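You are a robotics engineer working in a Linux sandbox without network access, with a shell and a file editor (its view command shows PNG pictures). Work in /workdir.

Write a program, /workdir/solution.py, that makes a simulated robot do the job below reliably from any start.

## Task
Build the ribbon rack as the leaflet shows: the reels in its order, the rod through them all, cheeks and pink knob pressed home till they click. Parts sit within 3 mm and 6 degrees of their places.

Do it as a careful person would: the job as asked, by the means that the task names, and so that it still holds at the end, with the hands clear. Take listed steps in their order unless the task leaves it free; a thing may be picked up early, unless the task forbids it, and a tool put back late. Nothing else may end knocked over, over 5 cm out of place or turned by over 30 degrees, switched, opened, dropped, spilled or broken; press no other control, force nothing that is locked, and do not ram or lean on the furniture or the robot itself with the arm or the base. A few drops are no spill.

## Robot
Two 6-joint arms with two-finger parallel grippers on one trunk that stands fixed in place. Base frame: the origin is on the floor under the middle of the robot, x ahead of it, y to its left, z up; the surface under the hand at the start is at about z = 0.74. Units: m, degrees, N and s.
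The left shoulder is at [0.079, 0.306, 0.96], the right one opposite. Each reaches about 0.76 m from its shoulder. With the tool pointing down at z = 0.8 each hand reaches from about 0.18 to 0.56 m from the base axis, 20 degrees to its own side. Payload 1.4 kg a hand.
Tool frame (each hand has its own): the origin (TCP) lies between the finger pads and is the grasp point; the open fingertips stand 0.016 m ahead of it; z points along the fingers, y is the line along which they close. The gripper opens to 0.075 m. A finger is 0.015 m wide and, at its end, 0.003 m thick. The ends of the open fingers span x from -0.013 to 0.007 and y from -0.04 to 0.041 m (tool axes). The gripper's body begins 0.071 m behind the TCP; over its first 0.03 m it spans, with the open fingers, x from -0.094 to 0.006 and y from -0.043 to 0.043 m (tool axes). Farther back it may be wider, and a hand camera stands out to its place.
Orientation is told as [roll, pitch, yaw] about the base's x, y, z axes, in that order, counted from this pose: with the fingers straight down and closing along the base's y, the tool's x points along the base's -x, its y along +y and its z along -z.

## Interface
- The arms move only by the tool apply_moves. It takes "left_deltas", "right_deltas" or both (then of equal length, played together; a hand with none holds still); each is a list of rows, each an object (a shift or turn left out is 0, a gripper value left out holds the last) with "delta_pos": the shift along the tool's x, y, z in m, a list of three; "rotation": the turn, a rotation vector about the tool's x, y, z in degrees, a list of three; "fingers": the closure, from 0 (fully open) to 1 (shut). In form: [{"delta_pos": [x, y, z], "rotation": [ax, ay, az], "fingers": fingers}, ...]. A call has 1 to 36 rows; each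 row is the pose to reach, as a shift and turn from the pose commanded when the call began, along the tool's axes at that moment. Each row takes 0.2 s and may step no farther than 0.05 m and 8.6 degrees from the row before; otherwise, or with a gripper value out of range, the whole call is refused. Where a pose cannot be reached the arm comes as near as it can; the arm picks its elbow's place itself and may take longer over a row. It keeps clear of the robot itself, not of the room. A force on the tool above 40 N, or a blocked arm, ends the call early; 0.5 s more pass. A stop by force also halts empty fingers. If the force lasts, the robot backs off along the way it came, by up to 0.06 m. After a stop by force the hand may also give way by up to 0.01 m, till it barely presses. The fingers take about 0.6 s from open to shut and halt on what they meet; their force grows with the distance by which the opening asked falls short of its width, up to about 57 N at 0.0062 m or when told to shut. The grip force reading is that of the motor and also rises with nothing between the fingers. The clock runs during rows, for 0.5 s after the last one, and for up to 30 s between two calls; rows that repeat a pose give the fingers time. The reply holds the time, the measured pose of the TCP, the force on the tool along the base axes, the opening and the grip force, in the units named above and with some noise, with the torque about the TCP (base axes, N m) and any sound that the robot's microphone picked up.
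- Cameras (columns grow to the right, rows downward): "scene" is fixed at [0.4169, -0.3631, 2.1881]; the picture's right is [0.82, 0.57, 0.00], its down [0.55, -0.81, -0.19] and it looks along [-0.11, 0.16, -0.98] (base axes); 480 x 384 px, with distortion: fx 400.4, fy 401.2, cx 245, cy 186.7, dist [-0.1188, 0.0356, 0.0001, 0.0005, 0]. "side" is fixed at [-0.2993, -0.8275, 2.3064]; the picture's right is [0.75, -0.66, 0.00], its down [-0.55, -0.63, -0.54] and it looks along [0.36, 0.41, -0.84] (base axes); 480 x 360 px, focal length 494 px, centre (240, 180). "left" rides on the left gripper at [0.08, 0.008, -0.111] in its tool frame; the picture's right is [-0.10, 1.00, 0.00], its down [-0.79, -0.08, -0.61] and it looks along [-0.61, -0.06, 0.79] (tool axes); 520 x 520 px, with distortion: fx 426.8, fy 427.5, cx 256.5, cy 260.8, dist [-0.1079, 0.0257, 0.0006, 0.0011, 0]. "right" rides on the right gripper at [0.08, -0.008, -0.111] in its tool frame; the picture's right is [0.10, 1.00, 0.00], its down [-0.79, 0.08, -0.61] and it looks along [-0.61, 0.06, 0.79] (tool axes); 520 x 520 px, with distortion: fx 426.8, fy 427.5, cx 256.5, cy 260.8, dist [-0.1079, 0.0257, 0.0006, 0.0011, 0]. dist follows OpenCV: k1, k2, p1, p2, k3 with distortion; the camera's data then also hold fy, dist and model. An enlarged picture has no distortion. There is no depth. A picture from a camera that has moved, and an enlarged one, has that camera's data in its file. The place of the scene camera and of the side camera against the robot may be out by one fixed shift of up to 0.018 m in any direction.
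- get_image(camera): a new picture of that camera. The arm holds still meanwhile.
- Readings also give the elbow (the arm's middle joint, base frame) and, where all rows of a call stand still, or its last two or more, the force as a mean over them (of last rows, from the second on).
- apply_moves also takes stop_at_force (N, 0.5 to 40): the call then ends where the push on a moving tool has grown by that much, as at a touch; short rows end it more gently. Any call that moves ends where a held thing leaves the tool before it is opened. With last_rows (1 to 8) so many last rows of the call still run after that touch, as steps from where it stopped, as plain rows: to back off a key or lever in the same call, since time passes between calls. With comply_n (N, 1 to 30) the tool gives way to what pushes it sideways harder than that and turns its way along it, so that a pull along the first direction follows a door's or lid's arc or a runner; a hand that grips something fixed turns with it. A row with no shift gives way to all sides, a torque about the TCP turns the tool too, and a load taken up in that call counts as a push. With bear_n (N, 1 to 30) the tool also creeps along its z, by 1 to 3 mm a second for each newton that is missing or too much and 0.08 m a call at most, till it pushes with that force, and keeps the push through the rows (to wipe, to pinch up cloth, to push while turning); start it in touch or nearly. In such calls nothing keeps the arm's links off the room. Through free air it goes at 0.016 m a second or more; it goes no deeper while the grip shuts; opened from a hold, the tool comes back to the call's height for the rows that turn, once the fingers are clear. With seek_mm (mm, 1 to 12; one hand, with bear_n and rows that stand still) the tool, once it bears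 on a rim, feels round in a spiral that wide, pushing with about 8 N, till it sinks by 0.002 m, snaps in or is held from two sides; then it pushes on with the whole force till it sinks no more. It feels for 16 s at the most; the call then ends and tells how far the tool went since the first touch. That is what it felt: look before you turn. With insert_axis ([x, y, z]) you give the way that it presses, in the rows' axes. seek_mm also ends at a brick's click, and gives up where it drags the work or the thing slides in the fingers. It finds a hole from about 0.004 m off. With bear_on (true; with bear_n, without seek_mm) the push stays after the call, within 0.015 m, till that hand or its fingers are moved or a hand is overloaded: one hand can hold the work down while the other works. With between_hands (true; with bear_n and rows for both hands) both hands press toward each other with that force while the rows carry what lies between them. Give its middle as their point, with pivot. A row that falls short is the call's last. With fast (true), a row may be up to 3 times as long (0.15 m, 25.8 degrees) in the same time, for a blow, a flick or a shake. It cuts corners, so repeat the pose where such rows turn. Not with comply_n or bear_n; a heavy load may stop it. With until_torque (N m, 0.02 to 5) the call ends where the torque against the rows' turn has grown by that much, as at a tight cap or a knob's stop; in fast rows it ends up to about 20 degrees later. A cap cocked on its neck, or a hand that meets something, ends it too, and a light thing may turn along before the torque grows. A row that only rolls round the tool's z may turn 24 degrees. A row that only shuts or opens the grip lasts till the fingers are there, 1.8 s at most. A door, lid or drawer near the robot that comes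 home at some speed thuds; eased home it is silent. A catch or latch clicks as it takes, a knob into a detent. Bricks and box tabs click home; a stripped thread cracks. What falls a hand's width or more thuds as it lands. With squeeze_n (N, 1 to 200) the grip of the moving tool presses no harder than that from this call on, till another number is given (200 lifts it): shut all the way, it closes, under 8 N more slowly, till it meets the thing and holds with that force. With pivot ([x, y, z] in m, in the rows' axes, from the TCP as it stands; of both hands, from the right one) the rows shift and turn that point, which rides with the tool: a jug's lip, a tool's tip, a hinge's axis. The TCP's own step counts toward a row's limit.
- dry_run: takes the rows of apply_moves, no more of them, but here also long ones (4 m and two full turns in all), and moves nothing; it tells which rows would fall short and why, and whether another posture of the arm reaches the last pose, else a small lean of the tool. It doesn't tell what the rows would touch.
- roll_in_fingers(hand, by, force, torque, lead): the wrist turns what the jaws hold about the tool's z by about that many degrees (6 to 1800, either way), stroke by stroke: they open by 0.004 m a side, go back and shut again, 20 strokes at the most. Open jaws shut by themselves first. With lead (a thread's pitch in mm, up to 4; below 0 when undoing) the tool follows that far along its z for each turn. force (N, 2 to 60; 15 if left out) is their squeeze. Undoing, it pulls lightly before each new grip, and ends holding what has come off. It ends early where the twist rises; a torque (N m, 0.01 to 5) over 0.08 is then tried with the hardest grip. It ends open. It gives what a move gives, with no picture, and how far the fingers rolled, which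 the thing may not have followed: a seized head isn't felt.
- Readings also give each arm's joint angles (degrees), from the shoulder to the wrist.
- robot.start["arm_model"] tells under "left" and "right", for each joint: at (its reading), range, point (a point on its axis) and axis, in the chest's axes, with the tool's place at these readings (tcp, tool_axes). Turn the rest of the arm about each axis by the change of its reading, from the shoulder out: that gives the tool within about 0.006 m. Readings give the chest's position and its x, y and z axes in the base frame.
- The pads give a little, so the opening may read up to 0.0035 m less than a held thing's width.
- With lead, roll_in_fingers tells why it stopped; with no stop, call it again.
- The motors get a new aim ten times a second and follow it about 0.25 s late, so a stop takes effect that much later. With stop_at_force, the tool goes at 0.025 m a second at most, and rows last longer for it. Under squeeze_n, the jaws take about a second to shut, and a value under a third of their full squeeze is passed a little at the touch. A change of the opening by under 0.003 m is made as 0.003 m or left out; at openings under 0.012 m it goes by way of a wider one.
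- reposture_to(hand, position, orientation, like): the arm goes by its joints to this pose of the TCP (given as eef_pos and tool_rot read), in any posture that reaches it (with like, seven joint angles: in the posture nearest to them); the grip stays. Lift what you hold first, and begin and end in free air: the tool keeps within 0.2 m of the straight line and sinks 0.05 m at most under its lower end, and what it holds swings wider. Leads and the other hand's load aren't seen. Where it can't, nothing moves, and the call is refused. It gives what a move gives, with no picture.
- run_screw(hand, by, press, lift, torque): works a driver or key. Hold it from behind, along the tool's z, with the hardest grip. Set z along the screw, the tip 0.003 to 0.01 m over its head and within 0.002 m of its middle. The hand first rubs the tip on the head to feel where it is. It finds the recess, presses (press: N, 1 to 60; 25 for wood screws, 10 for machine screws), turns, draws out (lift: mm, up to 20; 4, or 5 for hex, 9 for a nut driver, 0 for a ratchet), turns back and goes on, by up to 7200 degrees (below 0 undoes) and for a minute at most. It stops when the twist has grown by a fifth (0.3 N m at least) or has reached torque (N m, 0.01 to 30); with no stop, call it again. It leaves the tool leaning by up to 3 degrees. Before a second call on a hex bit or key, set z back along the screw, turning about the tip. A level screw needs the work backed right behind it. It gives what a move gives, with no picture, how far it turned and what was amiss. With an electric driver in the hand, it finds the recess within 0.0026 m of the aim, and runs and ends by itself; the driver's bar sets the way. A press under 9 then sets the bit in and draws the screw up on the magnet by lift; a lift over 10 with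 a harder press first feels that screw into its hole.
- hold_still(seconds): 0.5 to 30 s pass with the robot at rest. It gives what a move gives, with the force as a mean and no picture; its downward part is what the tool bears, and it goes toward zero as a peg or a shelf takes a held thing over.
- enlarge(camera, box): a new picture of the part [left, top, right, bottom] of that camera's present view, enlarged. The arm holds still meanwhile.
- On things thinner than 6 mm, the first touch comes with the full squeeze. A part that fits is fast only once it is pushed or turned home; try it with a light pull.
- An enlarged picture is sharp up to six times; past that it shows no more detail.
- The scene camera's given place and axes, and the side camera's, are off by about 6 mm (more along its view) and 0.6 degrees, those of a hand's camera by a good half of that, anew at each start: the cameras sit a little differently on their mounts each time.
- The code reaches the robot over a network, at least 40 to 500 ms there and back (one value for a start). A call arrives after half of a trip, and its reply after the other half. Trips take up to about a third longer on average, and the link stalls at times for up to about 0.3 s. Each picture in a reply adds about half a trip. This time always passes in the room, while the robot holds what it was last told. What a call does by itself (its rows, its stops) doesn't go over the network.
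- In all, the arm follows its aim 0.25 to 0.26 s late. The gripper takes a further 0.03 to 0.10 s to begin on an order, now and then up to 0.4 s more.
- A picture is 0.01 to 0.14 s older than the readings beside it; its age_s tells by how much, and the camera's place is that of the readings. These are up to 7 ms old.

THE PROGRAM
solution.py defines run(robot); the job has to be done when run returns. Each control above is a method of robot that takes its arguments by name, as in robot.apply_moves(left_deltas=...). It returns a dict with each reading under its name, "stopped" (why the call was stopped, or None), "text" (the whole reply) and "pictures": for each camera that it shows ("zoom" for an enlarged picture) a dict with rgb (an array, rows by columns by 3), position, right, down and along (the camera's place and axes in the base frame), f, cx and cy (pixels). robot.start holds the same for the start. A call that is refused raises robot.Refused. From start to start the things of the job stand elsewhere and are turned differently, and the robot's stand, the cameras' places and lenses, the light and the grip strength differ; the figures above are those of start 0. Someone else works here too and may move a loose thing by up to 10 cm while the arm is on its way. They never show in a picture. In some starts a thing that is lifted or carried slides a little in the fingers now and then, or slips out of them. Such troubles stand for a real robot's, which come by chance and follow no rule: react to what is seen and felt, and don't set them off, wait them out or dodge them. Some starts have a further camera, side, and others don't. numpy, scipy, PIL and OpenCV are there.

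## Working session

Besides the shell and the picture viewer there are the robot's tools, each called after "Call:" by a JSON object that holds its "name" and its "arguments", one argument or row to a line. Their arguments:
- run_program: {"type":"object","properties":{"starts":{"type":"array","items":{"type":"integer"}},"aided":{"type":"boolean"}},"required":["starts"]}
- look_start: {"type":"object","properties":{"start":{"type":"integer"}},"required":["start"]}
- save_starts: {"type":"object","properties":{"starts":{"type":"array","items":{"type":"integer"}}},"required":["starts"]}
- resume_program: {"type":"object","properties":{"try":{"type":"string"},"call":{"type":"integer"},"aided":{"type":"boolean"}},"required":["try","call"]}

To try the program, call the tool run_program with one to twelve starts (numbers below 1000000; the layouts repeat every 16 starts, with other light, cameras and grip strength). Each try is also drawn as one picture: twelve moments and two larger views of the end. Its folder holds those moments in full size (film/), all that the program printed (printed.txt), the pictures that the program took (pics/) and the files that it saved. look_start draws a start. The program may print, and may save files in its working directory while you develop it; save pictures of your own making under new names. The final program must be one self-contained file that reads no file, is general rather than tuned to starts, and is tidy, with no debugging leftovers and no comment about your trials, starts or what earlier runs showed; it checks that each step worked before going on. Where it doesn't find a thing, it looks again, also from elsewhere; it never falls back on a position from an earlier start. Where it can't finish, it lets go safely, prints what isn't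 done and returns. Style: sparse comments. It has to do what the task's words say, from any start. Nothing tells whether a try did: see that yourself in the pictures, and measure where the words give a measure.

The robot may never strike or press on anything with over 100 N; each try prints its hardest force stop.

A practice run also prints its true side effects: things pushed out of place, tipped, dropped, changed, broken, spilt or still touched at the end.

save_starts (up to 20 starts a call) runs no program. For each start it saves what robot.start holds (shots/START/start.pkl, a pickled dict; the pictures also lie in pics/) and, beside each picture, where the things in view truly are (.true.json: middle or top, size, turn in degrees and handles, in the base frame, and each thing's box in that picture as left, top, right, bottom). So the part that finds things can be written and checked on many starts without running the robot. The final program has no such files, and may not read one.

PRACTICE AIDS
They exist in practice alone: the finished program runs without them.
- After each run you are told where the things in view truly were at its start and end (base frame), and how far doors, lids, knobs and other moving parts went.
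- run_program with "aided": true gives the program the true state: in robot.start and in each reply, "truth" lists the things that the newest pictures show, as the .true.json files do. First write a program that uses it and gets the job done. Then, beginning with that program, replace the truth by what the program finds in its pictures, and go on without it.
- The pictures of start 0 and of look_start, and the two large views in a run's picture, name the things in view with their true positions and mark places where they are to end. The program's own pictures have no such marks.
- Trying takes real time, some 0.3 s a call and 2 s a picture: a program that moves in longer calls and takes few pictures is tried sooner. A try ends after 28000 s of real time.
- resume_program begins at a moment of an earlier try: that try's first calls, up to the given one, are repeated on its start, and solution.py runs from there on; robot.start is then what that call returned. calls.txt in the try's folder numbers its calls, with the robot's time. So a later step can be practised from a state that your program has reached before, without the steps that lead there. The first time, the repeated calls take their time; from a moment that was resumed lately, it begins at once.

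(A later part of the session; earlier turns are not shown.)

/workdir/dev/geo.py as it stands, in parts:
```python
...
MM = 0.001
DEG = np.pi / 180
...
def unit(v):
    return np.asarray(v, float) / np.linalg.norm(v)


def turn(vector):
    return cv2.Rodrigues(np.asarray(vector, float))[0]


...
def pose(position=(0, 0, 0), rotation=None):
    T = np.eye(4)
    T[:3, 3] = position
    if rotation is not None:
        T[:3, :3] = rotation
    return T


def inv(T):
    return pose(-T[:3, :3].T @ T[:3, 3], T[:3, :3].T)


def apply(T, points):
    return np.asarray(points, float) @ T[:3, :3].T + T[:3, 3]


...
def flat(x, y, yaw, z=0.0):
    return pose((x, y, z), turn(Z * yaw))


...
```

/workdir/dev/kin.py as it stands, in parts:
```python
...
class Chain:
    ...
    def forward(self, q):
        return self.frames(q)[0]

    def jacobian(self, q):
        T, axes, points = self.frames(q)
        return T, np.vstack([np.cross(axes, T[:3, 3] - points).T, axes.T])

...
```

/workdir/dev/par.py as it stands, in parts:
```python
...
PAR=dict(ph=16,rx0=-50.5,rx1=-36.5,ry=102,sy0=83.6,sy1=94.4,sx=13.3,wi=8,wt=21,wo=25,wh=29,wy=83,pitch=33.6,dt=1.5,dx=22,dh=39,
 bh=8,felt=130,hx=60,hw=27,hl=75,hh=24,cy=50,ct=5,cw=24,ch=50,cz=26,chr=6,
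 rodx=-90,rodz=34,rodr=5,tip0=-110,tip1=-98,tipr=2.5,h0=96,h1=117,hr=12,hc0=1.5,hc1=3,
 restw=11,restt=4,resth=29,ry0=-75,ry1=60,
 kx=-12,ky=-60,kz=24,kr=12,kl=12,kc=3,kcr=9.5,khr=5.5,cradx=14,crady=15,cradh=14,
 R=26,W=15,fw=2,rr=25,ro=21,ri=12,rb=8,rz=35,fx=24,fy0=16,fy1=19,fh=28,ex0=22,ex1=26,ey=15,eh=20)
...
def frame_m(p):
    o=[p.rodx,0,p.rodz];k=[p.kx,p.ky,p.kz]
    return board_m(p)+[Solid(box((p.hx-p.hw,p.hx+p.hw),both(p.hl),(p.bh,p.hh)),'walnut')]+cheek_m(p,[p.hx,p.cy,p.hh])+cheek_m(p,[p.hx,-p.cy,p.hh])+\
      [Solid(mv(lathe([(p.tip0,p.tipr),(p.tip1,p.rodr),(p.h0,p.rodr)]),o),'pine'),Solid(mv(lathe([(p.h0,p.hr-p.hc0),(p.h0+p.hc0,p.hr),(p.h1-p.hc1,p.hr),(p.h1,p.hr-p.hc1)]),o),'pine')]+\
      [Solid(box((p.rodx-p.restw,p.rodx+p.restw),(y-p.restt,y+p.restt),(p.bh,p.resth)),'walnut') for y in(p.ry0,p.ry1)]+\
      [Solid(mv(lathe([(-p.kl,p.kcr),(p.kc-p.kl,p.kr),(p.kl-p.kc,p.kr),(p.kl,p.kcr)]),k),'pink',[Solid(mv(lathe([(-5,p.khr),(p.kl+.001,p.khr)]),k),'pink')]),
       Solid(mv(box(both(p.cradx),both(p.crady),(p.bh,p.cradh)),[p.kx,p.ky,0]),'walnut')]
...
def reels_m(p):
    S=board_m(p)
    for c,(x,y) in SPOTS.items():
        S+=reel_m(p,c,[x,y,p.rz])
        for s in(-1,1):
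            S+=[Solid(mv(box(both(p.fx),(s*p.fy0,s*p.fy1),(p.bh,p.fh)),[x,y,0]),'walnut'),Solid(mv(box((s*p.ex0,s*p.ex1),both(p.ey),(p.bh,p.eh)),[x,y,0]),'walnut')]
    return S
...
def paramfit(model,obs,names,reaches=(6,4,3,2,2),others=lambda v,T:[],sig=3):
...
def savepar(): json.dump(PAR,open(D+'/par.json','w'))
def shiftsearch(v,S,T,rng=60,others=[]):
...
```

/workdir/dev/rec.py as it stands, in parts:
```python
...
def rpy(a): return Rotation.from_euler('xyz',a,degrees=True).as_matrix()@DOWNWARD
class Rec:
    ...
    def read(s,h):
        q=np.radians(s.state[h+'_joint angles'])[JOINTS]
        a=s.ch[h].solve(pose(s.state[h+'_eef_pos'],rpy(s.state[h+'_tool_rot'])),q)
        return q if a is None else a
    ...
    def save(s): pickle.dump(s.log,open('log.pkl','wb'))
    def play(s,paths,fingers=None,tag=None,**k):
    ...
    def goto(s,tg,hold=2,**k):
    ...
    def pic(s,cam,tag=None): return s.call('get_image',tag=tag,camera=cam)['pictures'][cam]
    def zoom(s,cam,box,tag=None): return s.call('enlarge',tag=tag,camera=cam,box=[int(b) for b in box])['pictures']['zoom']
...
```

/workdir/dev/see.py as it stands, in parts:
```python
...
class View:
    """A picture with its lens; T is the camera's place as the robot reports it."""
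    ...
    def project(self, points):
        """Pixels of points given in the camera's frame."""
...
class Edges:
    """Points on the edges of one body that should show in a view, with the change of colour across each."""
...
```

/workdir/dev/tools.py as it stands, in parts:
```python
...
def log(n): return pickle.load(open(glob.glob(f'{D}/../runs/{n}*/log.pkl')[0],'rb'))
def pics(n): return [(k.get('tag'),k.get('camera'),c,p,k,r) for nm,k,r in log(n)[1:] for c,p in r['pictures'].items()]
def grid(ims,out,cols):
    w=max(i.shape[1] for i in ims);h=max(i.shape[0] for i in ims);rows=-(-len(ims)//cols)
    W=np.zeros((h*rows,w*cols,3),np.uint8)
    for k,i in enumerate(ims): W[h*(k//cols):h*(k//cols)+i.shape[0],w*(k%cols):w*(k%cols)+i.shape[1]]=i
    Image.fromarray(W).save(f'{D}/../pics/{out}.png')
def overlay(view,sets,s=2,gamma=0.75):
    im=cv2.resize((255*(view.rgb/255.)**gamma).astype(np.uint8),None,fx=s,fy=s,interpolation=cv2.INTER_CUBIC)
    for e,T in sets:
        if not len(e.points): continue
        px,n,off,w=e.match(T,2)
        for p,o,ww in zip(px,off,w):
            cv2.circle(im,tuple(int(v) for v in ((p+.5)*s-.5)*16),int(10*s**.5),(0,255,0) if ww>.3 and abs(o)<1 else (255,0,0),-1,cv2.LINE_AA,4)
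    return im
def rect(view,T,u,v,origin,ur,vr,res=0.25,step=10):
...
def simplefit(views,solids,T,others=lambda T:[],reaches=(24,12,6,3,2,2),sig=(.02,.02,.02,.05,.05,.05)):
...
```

```bash
cd /workdir/dev && cat > t7.py <<'E'
from par import *
L=log('007');st=L[0][2]
ch={h:Chain(st['arm_model'][h],pose(st['chest position'])) for h in('left','right')}
prev=None
for n,k,r in L[1:]:
    if n=='apply_moves' and k['tag']=='sweep':
        h='left';J=ch[h].jacobian(k['read'][h])[1]
        if prev is None: prev=k['cmd'][h]-.5*DEG*np.array([.7,-.7,.7,1.5,1.5,1.5])
        print(np.degrees(k['cmd'][h]-prev).round(2),np.degrees(k['read'][h]-prev).round(2),np.degrees(k['cmd'][h]-k['read'][h]).round(2),(J.T@np.r_[r.get(h+'_mean force',r[h+'_contact_force']),r[h+'_ft_torque']]).round(2))
E
python3 t7.py
cat > t8.py <<'E'
from par import *
FR={'007':flat(0.407,0.345,-4*DEG,0.74),'006':flat(0.432,0.284,11*DEG,0.74),'005':flat(0.385,0.354,17*DEG,0.74)}
RB={'007':flat(0.414,-0.292,-4*DEG,0.74),'005':flat(0.351,-0.317,2*DEG,0.74)}
BB={'007':flat(0.473,0.003,11*DEG,0.74),'005':flat(0.385,0.003,-4*DEG,0.74)}
OFF={'left':np.radians([.3,1,-.6,.5,1.1,-1.5]),'right':np.radians([-.5,.4,.2,.4,-.4,3.5])}
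def getobs(model,W,tags):
  obs=[];S=model(NS(**PAR))
  for run in('007','005'):
    P=pics(run);st=log(run)[0][2];ch={h:Chain(st['arm_model'][h],pose(st['chest position'])) for h in('left','right')}
    for i,(t,cam,c,p,k,r) in enumerate(P):
        if t not in tags: continue
        if run=='007' and c!='zoom':
            v=View(p);vs=[v]+([View(P[i+1][3])] if P[i+1][2]=='zoom' else [])
            T=inv(ch[cam].forward(k['read'][cam]+OFF[cam])@inv(ch[cam].forward(k['read'][cam]))@v.T)@W[run]
            T=shiftsearch(v,S,T,21);T,E=simplefit(vs,S,T,reaches=(10,6,3,2))
        elif run=='005' and cam in('scene','side'):
            v=View(p);vs=[v];T=inv(v.T)@W[run];T=shiftsearch(v,S,T,60);T,E=simplefit(vs,S,T,reaches=(8,6,3,2),sig=(.01,.01,.01,.01,.01,.02))
        else: continue
        obs.append([vs,T])
  return obs
if __name__=='__main__':
    obs=getobs(frame_m,FR,('frame','rack cheek','rack rod'))
    pickle.dump(obs,open('obs_frame.pkl','wb'))
    paramfit(frame_m,obs,'bh felt hx hw hl hh cy ct cw ch cz chr rodx rodz rodr tip0 tip1 tipr h0 h1 hr hc0 hc1 restw restt resth ry0 ry1 kx ky kz kr kl kc kcr khr cradx crady cradh'.split(),reaches=(12,10,8,6,4,3,2,2))
    savepar();S=frame_m(NS(**PAR));pickle.dump(obs,open('obs_frame.pkl','wb'))
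    grid([overlay(v,[(Edges(v,S,T,[(TABLE,T)],T[:3,2]),T)],s=1) for vs,T in obs for v in vs],'m',4)
E
time python3 t8.py
```

```text
[ 0.35 -0.35  0.35  0.75  0.75  0.75] [ 0.19 -1.4   1.26  0.66  0.61  0.69] [ 0.16  1.05 -0.91  0.09  0.14  0.06] [-0.02  0.3   1.04  0.71 -0.04  0.06]
[ 0.7 -0.7  0.7  1.5  1.5  1.5] [ 0.32 -1.39  1.22  0.79  0.64  0.82] [ 0.38  0.69 -0.52  0.71  0.86  0.68] [-0.2   0.27  0.99  0.66  0.02  0.  ]
[ 1.05 -1.05  1.05  2.25  2.25  2.25] [ 0.57 -1.36  1.18  0.94  1.2   1.47] [ 0.48  0.31 -0.13  1.31  1.05  0.78] [-0.25  0.    0.07 -0.02  0.06 -0.07]
[ 1.4 -1.4  1.4  3.   3.   3. ] [ 0.81 -1.48  1.33  1.62  1.94  2.31] [0.59 0.08 0.07 1.38 1.06 0.69] [-0.23 -0.06 -0.19 -0.2   0.06 -0.06]
[ 1.75 -1.75  1.75  3.75  3.75  3.75] [ 1.26 -1.39  1.23  2.63  2.53  3.17] [ 0.49 -0.36  0.52  1.12  1.22  0.58] [-0.16 -0.14 -0.56 -0.46  0.05 -0.07]
[ 2.1 -2.1  2.1  4.5  4.5  4.5] [ 1.53 -1.44  1.33  3.25  3.19  3.94] [ 0.57 -0.66  0.77  1.25  1.31  0.56] [-0.06 -0.36 -0.99 -0.67  0.06 -0.13]
[ 1.75 -1.75  1.75  3.75  3.75  3.75] [ 1.57 -1.42  1.35  3.2   3.2   3.88] [ 0.18 -0.33  0.4   0.55  0.55 -0.13] [-0.14 -0.15 -0.48 -0.38  0.03 -0.02]
[ 1.4 -1.4  1.4  3.   3.   3. ] [ 1.45 -1.47  1.41  3.02  3.05  3.76] [-0.05  0.07 -0.01 -0.02 -0.05 -0.76] [-0.04 -0.01 -0.11 -0.05 -0.01  0.01]
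[ 1.05 -1.05  1.05  2.25  2.25  2.25] [ 1.26 -1.41  1.33  2.94  2.96  3.07] [-0.21  0.36 -0.28 -0.69 -0.71 -0.82] [-0.   -0.02  0.08  0.16  0.02  0.07]
[ 0.7 -0.7  0.7  1.5  1.5  1.5] [ 1.22 -1.29  1.17  2.93  2.69  2.13] [-0.52  0.59 -0.47 -1.43 -1.19 -0.63] [ 0.16  0.3   0.91  0.68 -0.09  0.09]
[ 0.35 -0.35  0.35  0.75  0.75  0.75] [ 0.87 -1.37  1.22  2.03  1.9   1.38] [-0.52  1.02 -0.87 -1.28 -1.15 -0.63] [0.07 0.35 1.09 0.8  0.01 0.08]
[0. 0. 0. 0. 0. 0.] [ 0.47 -1.32  1.19  1.19  1.22  0.58] [-0.47  1.32 -1.19 -1.19 -1.22 -0.58] [ 0.07  0.45  1.49  1.07 -0.09  0.12]
[-0.35  0.35 -0.35 -0.75 -0.75 -0.75] [ 0.16 -0.92  0.86  0.34  0.42 -0.14] [-0.51  1.27 -1.21 -1.09 -1.17 -0.61] [ 0.15  0.49  1.41  1.01 -0.07  0.16]
[-0.7  0.7 -0.7 -1.5 -1.5 -1.5] [-0.16 -0.28  0.18  0.05 -0.13 -0.66] [-0.54  0.98 -0.88 -1.55 -1.37 -0.84] [ 0.04  0.56  1.75  1.3  -0.07  0.18]
[-1.05  1.05 -1.05 -2.25 -2.25 -2.25] [-0.47 -0.2   0.1  -0.85 -1.13 -1.47] [-0.58  1.25 -1.15 -1.4  -1.12 -0.78] [ 0.09  0.43  1.49  1.15 -0.05  0.15]
[-1.4  1.4 -1.4 -3.  -3.  -3. ] [-0.71  0.08 -0.16 -1.7  -1.48 -2.1 ] [-0.69  1.32 -1.24 -1.3  -1.52 -0.9 ] [ 0.13  0.53  1.61  1.2  -0.09  0.16]
[-1.05  1.05 -1.05 -2.25 -2.25 -2.25] [-0.73  0.07 -0.17 -1.68 -1.47 -2.02] [-0.32  0.98 -0.88 -0.57 -0.78 -0.23] [ 0.12  0.24  0.86  0.68 -0.08  0.06]
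[-0.7  0.7 -0.7 -1.5 -1.5 -1.5] [-0.59  0.08 -0.19 -1.61 -1.34 -1.99] [-0.11  0.62 -0.51  0.11 -0.16  0.49] [-0.07  0.22  0.83  0.63 -0.01  0.02]
[-0.35  0.35 -0.35 -0.75 -0.75 -0.75] [-0.49  0.05 -0.18 -1.51 -1.29 -1.38] [ 0.14  0.3  -0.17  0.76  0.54  0.63] [-0.11 -0.09 -0.05  0.01  0.06 -0.06]
[0. 0. 0. 0. 0. 0.] [-0.42  0.03 -0.2  -1.31 -1.2  -0.61] [ 0.42 -0.03  0.2   1.31  1.2   0.61] [-0.13 -0.07 -0.26 -0.25  0.   -0.07]
[ 0.35 -0.35  0.35  0.75  0.75  0.75] [ 0.02  0.05 -0.16 -0.27 -0.14  0.12] [ 0.33 -0.4   0.51  1.02  0.89  0.63] [-0.16 -0.22 -0.46 -0.33  0.05 -0.1 ]
[ 0.7 -0.7  0.7  1.5  1.5  1.5] [ 0.21  0.   -0.11  0.49  0.13  0.71] [ 0.49 -0.7   0.81  1.01  1.37  0.79] [-0.17 -0.27 -0.88 -0.7   0.05 -0.1 ]
mad 0.2584000825881958 bh=15.14(0.16) felt=130.84(0.02) hx=60.43(0.04) hw=29.95(0.02) hl=78.04(0.14) hh=29.88(0.17) cy=50.39(0.02) ct=4.85(0.02) cw=23.95(0.02) ch=51.80(0.05) cz=30.68(0.06) chr=6.05(0.05) rodx=-90.73(0.04) rodz=40.50(0.21) rodr=4.94(0.02) tip0=-110.70(0.35) tip1=-99.52(1.05) tipr=3.18(0.32) h0=96.44(0.13) h1=120.59(0.76) hr=10.20(0.12) hc0=-0.00(0.11) hc1=3.78(0.85) restw=10.21(0.03) restt=4.83(0.03) resth=40.18(0.19) ry0=-75.47(0.07) ry1=60.53(0.08) kx=-11.96(0.04) ky=-60.31(0.04) kz=31.45(0.17) kr=12.26(0.03) kl=12.23(0.03) kc=2.55(0.05) kcr=9.49(0.06) khr=5.67(0.07) cradx=12.48(0.04) crady=15.26(0.04) cradh=22.13(0.19)
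real	0m20.047s
user	0m27.248s
sys	0m0.542s
```

View /workdir/pics/m.png

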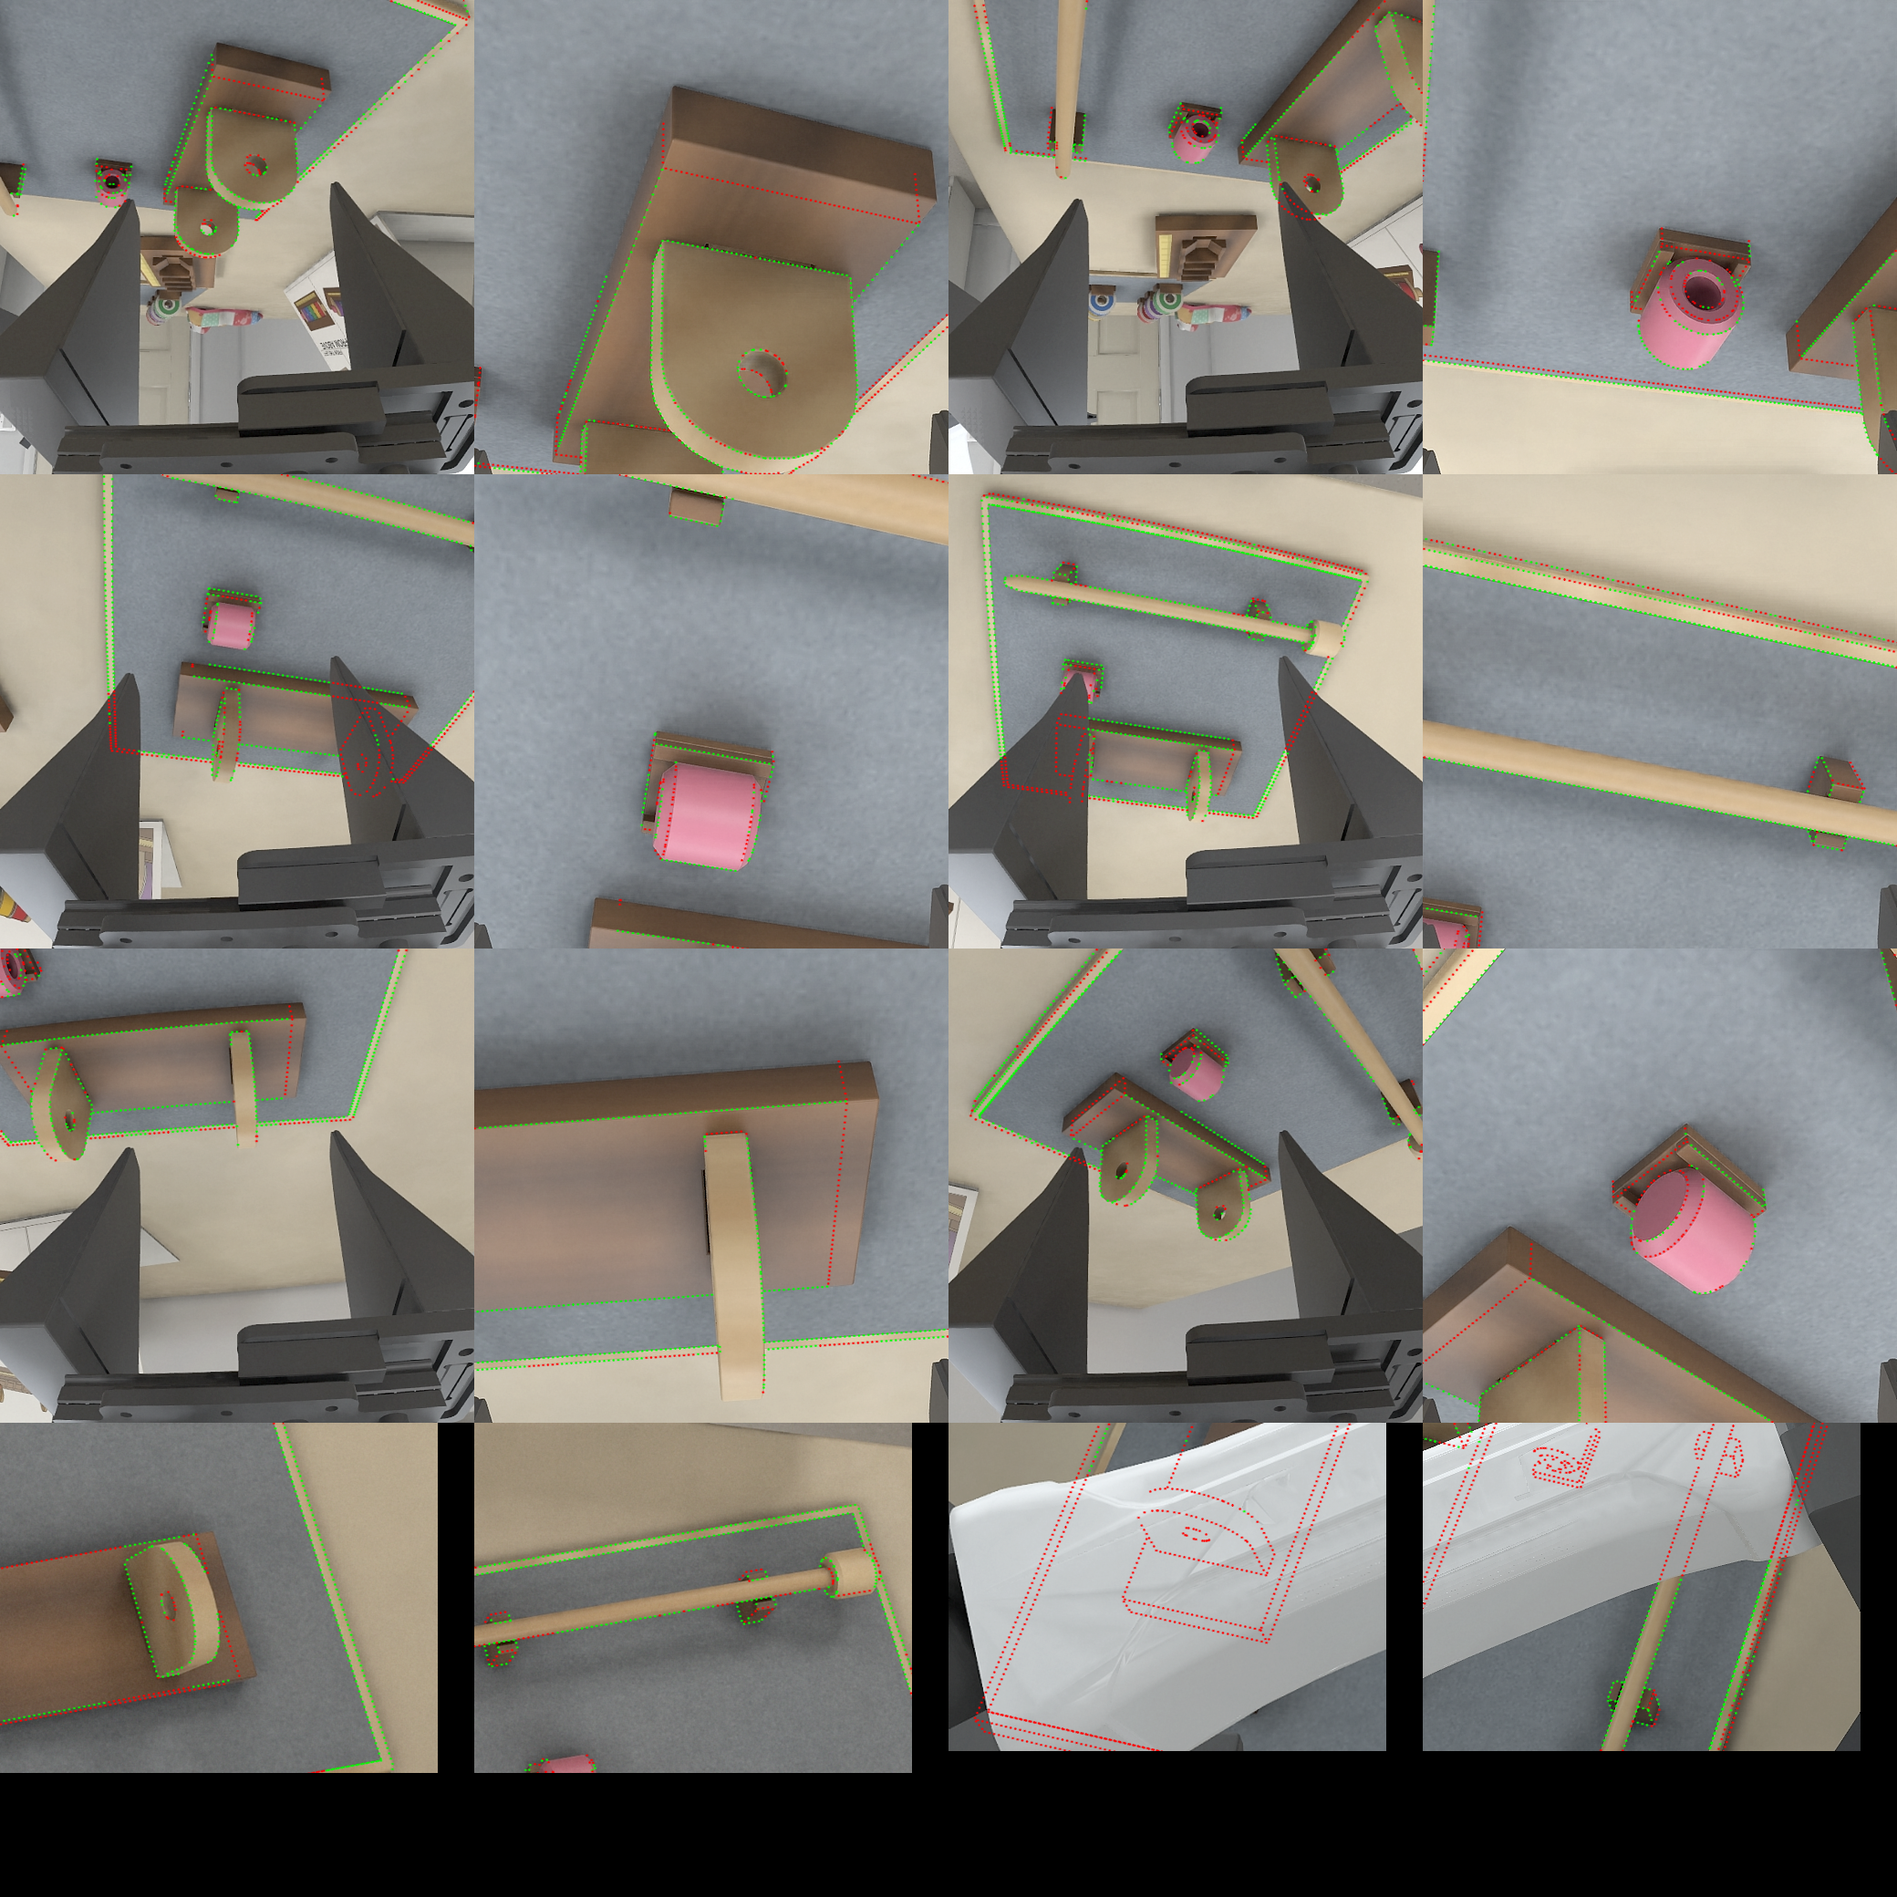

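```bash
cd /workdir/dev && cat > t9.py <<'E'
from par import *
from t8 import *
obs=pickle.load(open('obs_frame.pkl','rb'))[:8]
for k in('bh','hh','rodz','resth','kz','cradh'): PAR[k]-=7.4
PAR.update(hl=85,hr=12,hc0=1.5,hc1=3,h1=117,tipr=2.5,resth=32)
for o in obs: o[1]=o[1]@pose((0,0,.0074))
paramfit(frame_m,obs,'bh felt hx hw hl hh cy ct cw ch cz chr rodx rodz rodr tip0 tip1 tipr h0 h1 hr restw restt resth ry0 ry1 kx ky kr kl kc kcr khr cradx crady cradh'.split(),reaches=(8,6,4,3,2,2))
savepar();pickle.dump(obs,open('obs_frame2.pkl','wb'));p=NS(**PAR)
ims=[rect(obs[0][0][1],obs[0][1],X,-Z,(p.hx,p.cy+p.ct,p.hh),(-30,30),(-56,4),.125,5),rect(obs[5][0][0],obs[5][1],X,-Z,(p.hx,-p.cy-p.ct,p.hh),(-30,30),(-56,4),.125,5),
 rect(obs[3][0][0],obs[3][1],Y,unit(np.cross(Y,apply(obs[3][1]*0+inv(obs[3][1]),[0,0,0])-np.array([p.rodx,0,p.rodz])*MM)),(p.rodx,0,p.rodz),(-120,-60),(-30,30),.125,5),
 rect(obs[7][0][0],obs[7][1],Y,unit(np.cross(Y,apply(inv(obs[7][1]),[0,0,0])-np.array([p.rodx,0,p.rodz])*MM)),(p.rodx,0,p.rodz),(70,130),(-30,30),.125,5)]
obs=getobs(reels_m,RB,('reels',))
paramfit(reels_m,obs,'bh felt R W fw rr ro ri rb fx fy0 fy1 fh ex0 ex1 ey eh'.split(),reaches=(8,6,4,3,2,2))
savepar();S=reels_m(NS(**PAR));pickle.dump(obs,open('obs_reels.pkl','wb'))
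ims+=[overlay(v,[(Edges(v,S,T,[(TABLE,T)],T[:3,2]),T)],s=1) for vs,T in obs for v in vs]
grid(ims,'m',4)
E
time python3 t9.py
```

```text
mad 0.24361800402402878 bh=8.38(0.06) felt=130.76(0.02) hx=60.47(0.04) hw=29.98(0.02) hl=85.52(0.03) hh=22.89(0.06) cy=50.33(0.02) ct=4.83(0.02) cw=23.91(0.02) ch=52.09(0.05) cz=30.99(0.06) chr=6.03(0.04) rodx=-90.82(0.05) rodz=34.07(0.14) rodr=4.90(0.02) tip0=-110.02(0.89) tip1=-97.51(1.22) tipr=3.33(0.35) h0=96.07(0.13) h1=118.63(0.20) hr=11.63(0.12) restw=10.35(0.04) restt=4.88(0.03) resth=33.08(0.09) ry0=-75.62(0.07) ry1=60.43(0.07) kx=-11.95(0.04) ky=-60.40(0.03) kr=12.50(0.04) kl=12.18(0.03) kc=2.48(0.05) kcr=9.62(0.05) khr=5.62(0.07) cradx=12.96(0.02) crady=14.97(0.03) cradh=16.24(0.07)
mad 0.1788204163312912 bh=7.40(0.03) felt=130.20(0.02) R=26.12(0.01) W=15.05(0.01) fw=1.60(0.01) rr=26.12(0.01) ro=20.98(0.01) ri=12.54(0.01) rb=8.09(0.02) fx=23.65(0.04) fy0=15.06(0.02) fy1=18.68(0.01) fh=25.87(0.03) ex0=18.60(3.00) ex1=24.89(0.03) ey=15.51(0.05) eh=17.99(0.13)
real	0m31.076s
user	0m41.733s
sys	0m0.557s
```

View /workdir/pics/m.png

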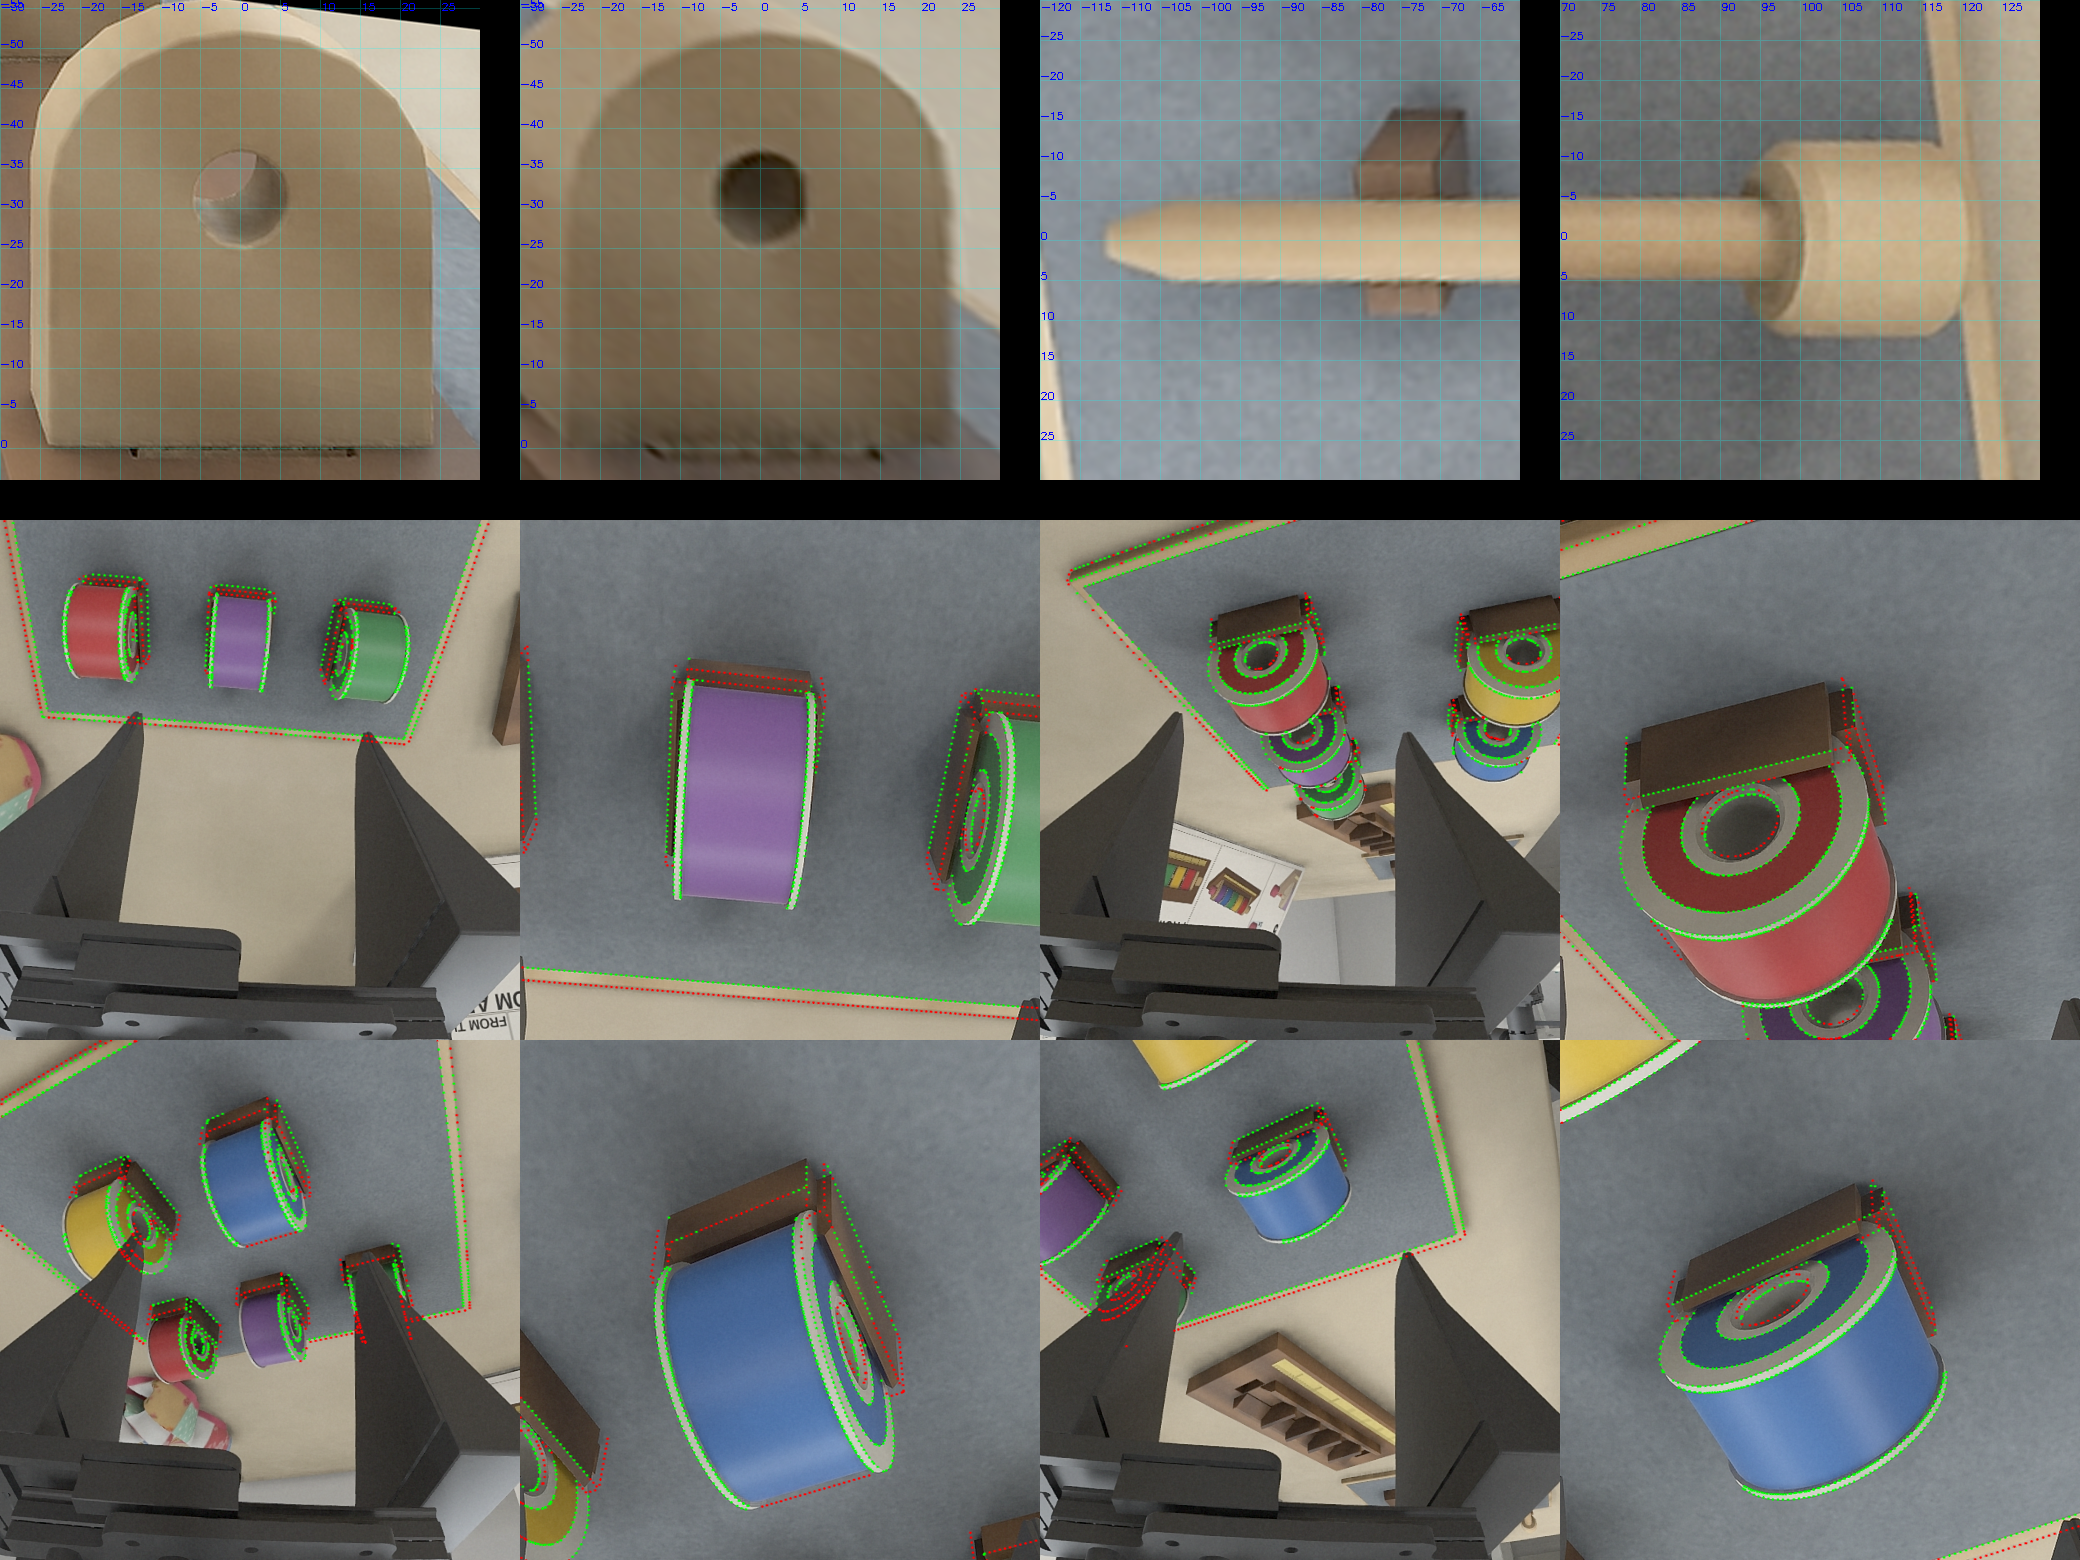

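```bash
cd /workdir/dev
cat > e3.py <<'E'
def run(robot):
    r=Rec(robot)
    def shot(tag):
        for cam in ('scene','side'):
            v=View(robot.start['pictures'][cam]);T=r.ch['left'].forward(r.read('left'))
            c=apply(inv(v.T)@T,[-.01,0,-.09]);u,w=v.project(c);s=.17*v.f[0]/c[2]
            r.zoom(cam,[u-s,w-s*.8,u+s,w+s*.8],tag)
    try:
        r.goto({'left':pose([0.25,0.55,0.95],rpy([0,0,30])),'right':pose([0.25,-0.55,0.95],rpy([0,0,-30]))})
        R=rpy([0,-90,0])
        for roll in (0,90,-90):
            r.goto({'left':pose([0.62,0.25,1.1],R@turn(Z*roll*DEG))},hold=3,fingers=0);shot('open')
            r.play({'left':[r.q['left']]*5},fingers=1);shot('shut')
        r.goto({'left':pose([0.3,0.45,0.95],rpy([0,-10,30])),'right':pose([0.3,-0.45,0.95],rpy([0,-10,-30]))},fingers=0)
        r.goto({'left':pose([0.35,0.42,0.93],rpy([0,10,0])),'right':pose([0.35,-0.42,0.93],rpy([0,10,0]))},fingers=0)
        for f in (0,.3,.6,.87,1):
            r.play({h:[r.q[h]]*5 for h in r.q},fingers=f);r.pic('left','fingers');r.pic('right','fingers')
    finally: r.save()
E
cat geo.py see.py kin.py rec.py e3.py > ../solution.py
cat > t10.py <<'E'
from tools import *
acc={}
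for s in range(16):
    t=json.load(open(f'../shots/{s}/pics/000_scene.true.json'))['things']+json.load(open(f'../shots/{s}/pics/000_side.true.json'))['things']
    T={x['name']:x for x in t}
    for b,ns in (('ribbon rack frame parts board',('rod','cheek','knob')),('ribbon rack reel parts board',('ribbon reel',))):
        if b not in T: continue
        B=flat(*T[b]['centre'][:2],(T[b]['yaw']+90)*DEG,.74)
        for x in t:
            if any(n in x['name'] for n in ns):
                p=apply(inv(B),x['centre'])*1000
                acc.setdefault(x['name']+('+' if p[1]>20 else ''),[]).append(p)
for k,v in acc.items(): print(k,np.mean(v,0).round(1),np.std(v,0).round(1))
E
python3 t10.py
```

```text
rack rod [-90.9   3.5  34. ] [0.4 0.6 0. ]
rack cheek+ [59.9 49.9 42. ] [0.4 0.6 0. ]
rack cheek [ 59.9 -50.1  42. ] [0.5 0.5 0. ]
end knob [-11.9 -60.1  24. ] [0.7 0.4 0. ]
red ribbon reel [ 59.8 -75.3  35. ] [0.3 0.5 0. ]
yellow ribbon reel [-60.1 -39.9  35. ] [0.4 0.3 0. ]
green ribbon reel+ [60.2 74.8 35. ] [0.7 0.6 0. ]
blue ribbon reel+ [-59.9  40.   35. ] [0.5 0.3 0. ]
purple ribbon reel [60.  -0.2 35. ] [0.4 0.6 0. ]
```

Call:
{"name": "run_program", "arguments": {
  "starts": [2]
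}}

```text
start 2: the program ran to its end; ended at 38 s after 35 calls; force stops 0; side effects: none; picture: runs/008_start2/film.png
truly, at the start (base frame, m): ribbon rack base middle [0.564, 0.04, 0.759], turned -94.0 degrees; red ribbon reel middle [0.569, -0.336, 0.775], turned 1.0 degrees; yellow ribbon reel middle [0.449, -0.303, 0.775], turned 1.0 degrees; green ribbon reel middle [0.568, -0.186, 0.775], turned 1.0 degrees; blue ribbon reel middle [0.448, -0.223, 0.775], turned 1.0 degrees; purple ribbon reel middle [0.568, -0.261, 0.775], turned 1.0 degrees; rack rod middle [0.422, 0.354, 0.774], turned 6.0 degrees; rack cheek middle [0.568, 0.416, 0.782], turned -84.0 degrees; rack cheek middle [0.578, 0.317, 0.782], turned -84.0 degrees; end knob middle [0.508, 0.299, 0.764], turned 6.0 degrees; ribbon rack reel parts board middle [0.508, -0.262, 0.754], turned -89.0 degrees
truly, at the end (base frame, m): ribbon rack base middle [0.564, 0.04, 0.759], turned -94.0 degrees; red ribbon reel middle [0.569, -0.336, 0.775], turned 1.0 degrees; yellow ribbon reel middle [0.449, -0.303, 0.775], turned 1.0 degrees; green ribbon reel middle [0.568, -0.186, 0.775], turned 1.0 degrees; blue ribbon reel middle [0.448, -0.223, 0.775], turned 1.0 degrees; purple ribbon reel middle [0.568, -0.261, 0.775], turned 1.0 degrees; rack rod middle [0.422, 0.354, 0.774], turned 6.0 degrees; rack cheek middle [0.568, 0.416, 0.782], turned -84.0 degrees; rack cheek middle [0.578, 0.317, 0.782], turned -84.0 degrees; end knob middle [0.508, 0.299, 0.764], turned 6.0 degrees; ribbon rack frame parts board middle [0.513, 0.36, 0.756], turned -84.0 degrees; ribbon rack reel parts board middle [0.508, -0.262, 0.754], turned -89.0 degrees; doll quilt middle [0.741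, -0.482, 0.759], its own corners [[0.717, -0.525, 0.741], [0.652, -0.471, 0.741], [0.872, -0.483, 0.741], [0.824, -0.597, 0.741]], 26% lying open
unreachable None
```

```bash
cd /workdir/dev && cat > t11.py <<'E'
from tools import *
P=pics('008');st=log('008')[0][2];ch=Chain(st['arm_model']['left'],pose(st['chest position']))
ims=[]
for t,cam,c,p,k,r in P:
    if cam=='scene':
        v=View(p);T=inv(v.T)@ch.forward(k['read']['left']);e=inv(T)[:3,3];print(t,unit(e))
        ims.append(rect(v,T,Z,Y if abs(e[0])>abs(e[1]) else X,(0,0,0),(-200,40),(-130,130),.4,10))
grid(ims,'m',3)
E
python3 t11.py
```

```text
open [-0.976 -0.109 -0.19 ]
shut [-0.976 -0.11  -0.19 ]
open [-0.151  0.98  -0.133]
shut [-0.149  0.98  -0.133]
open [-0.149  0.98  -0.133]
shut [-0.149  0.98  -0.134]
```

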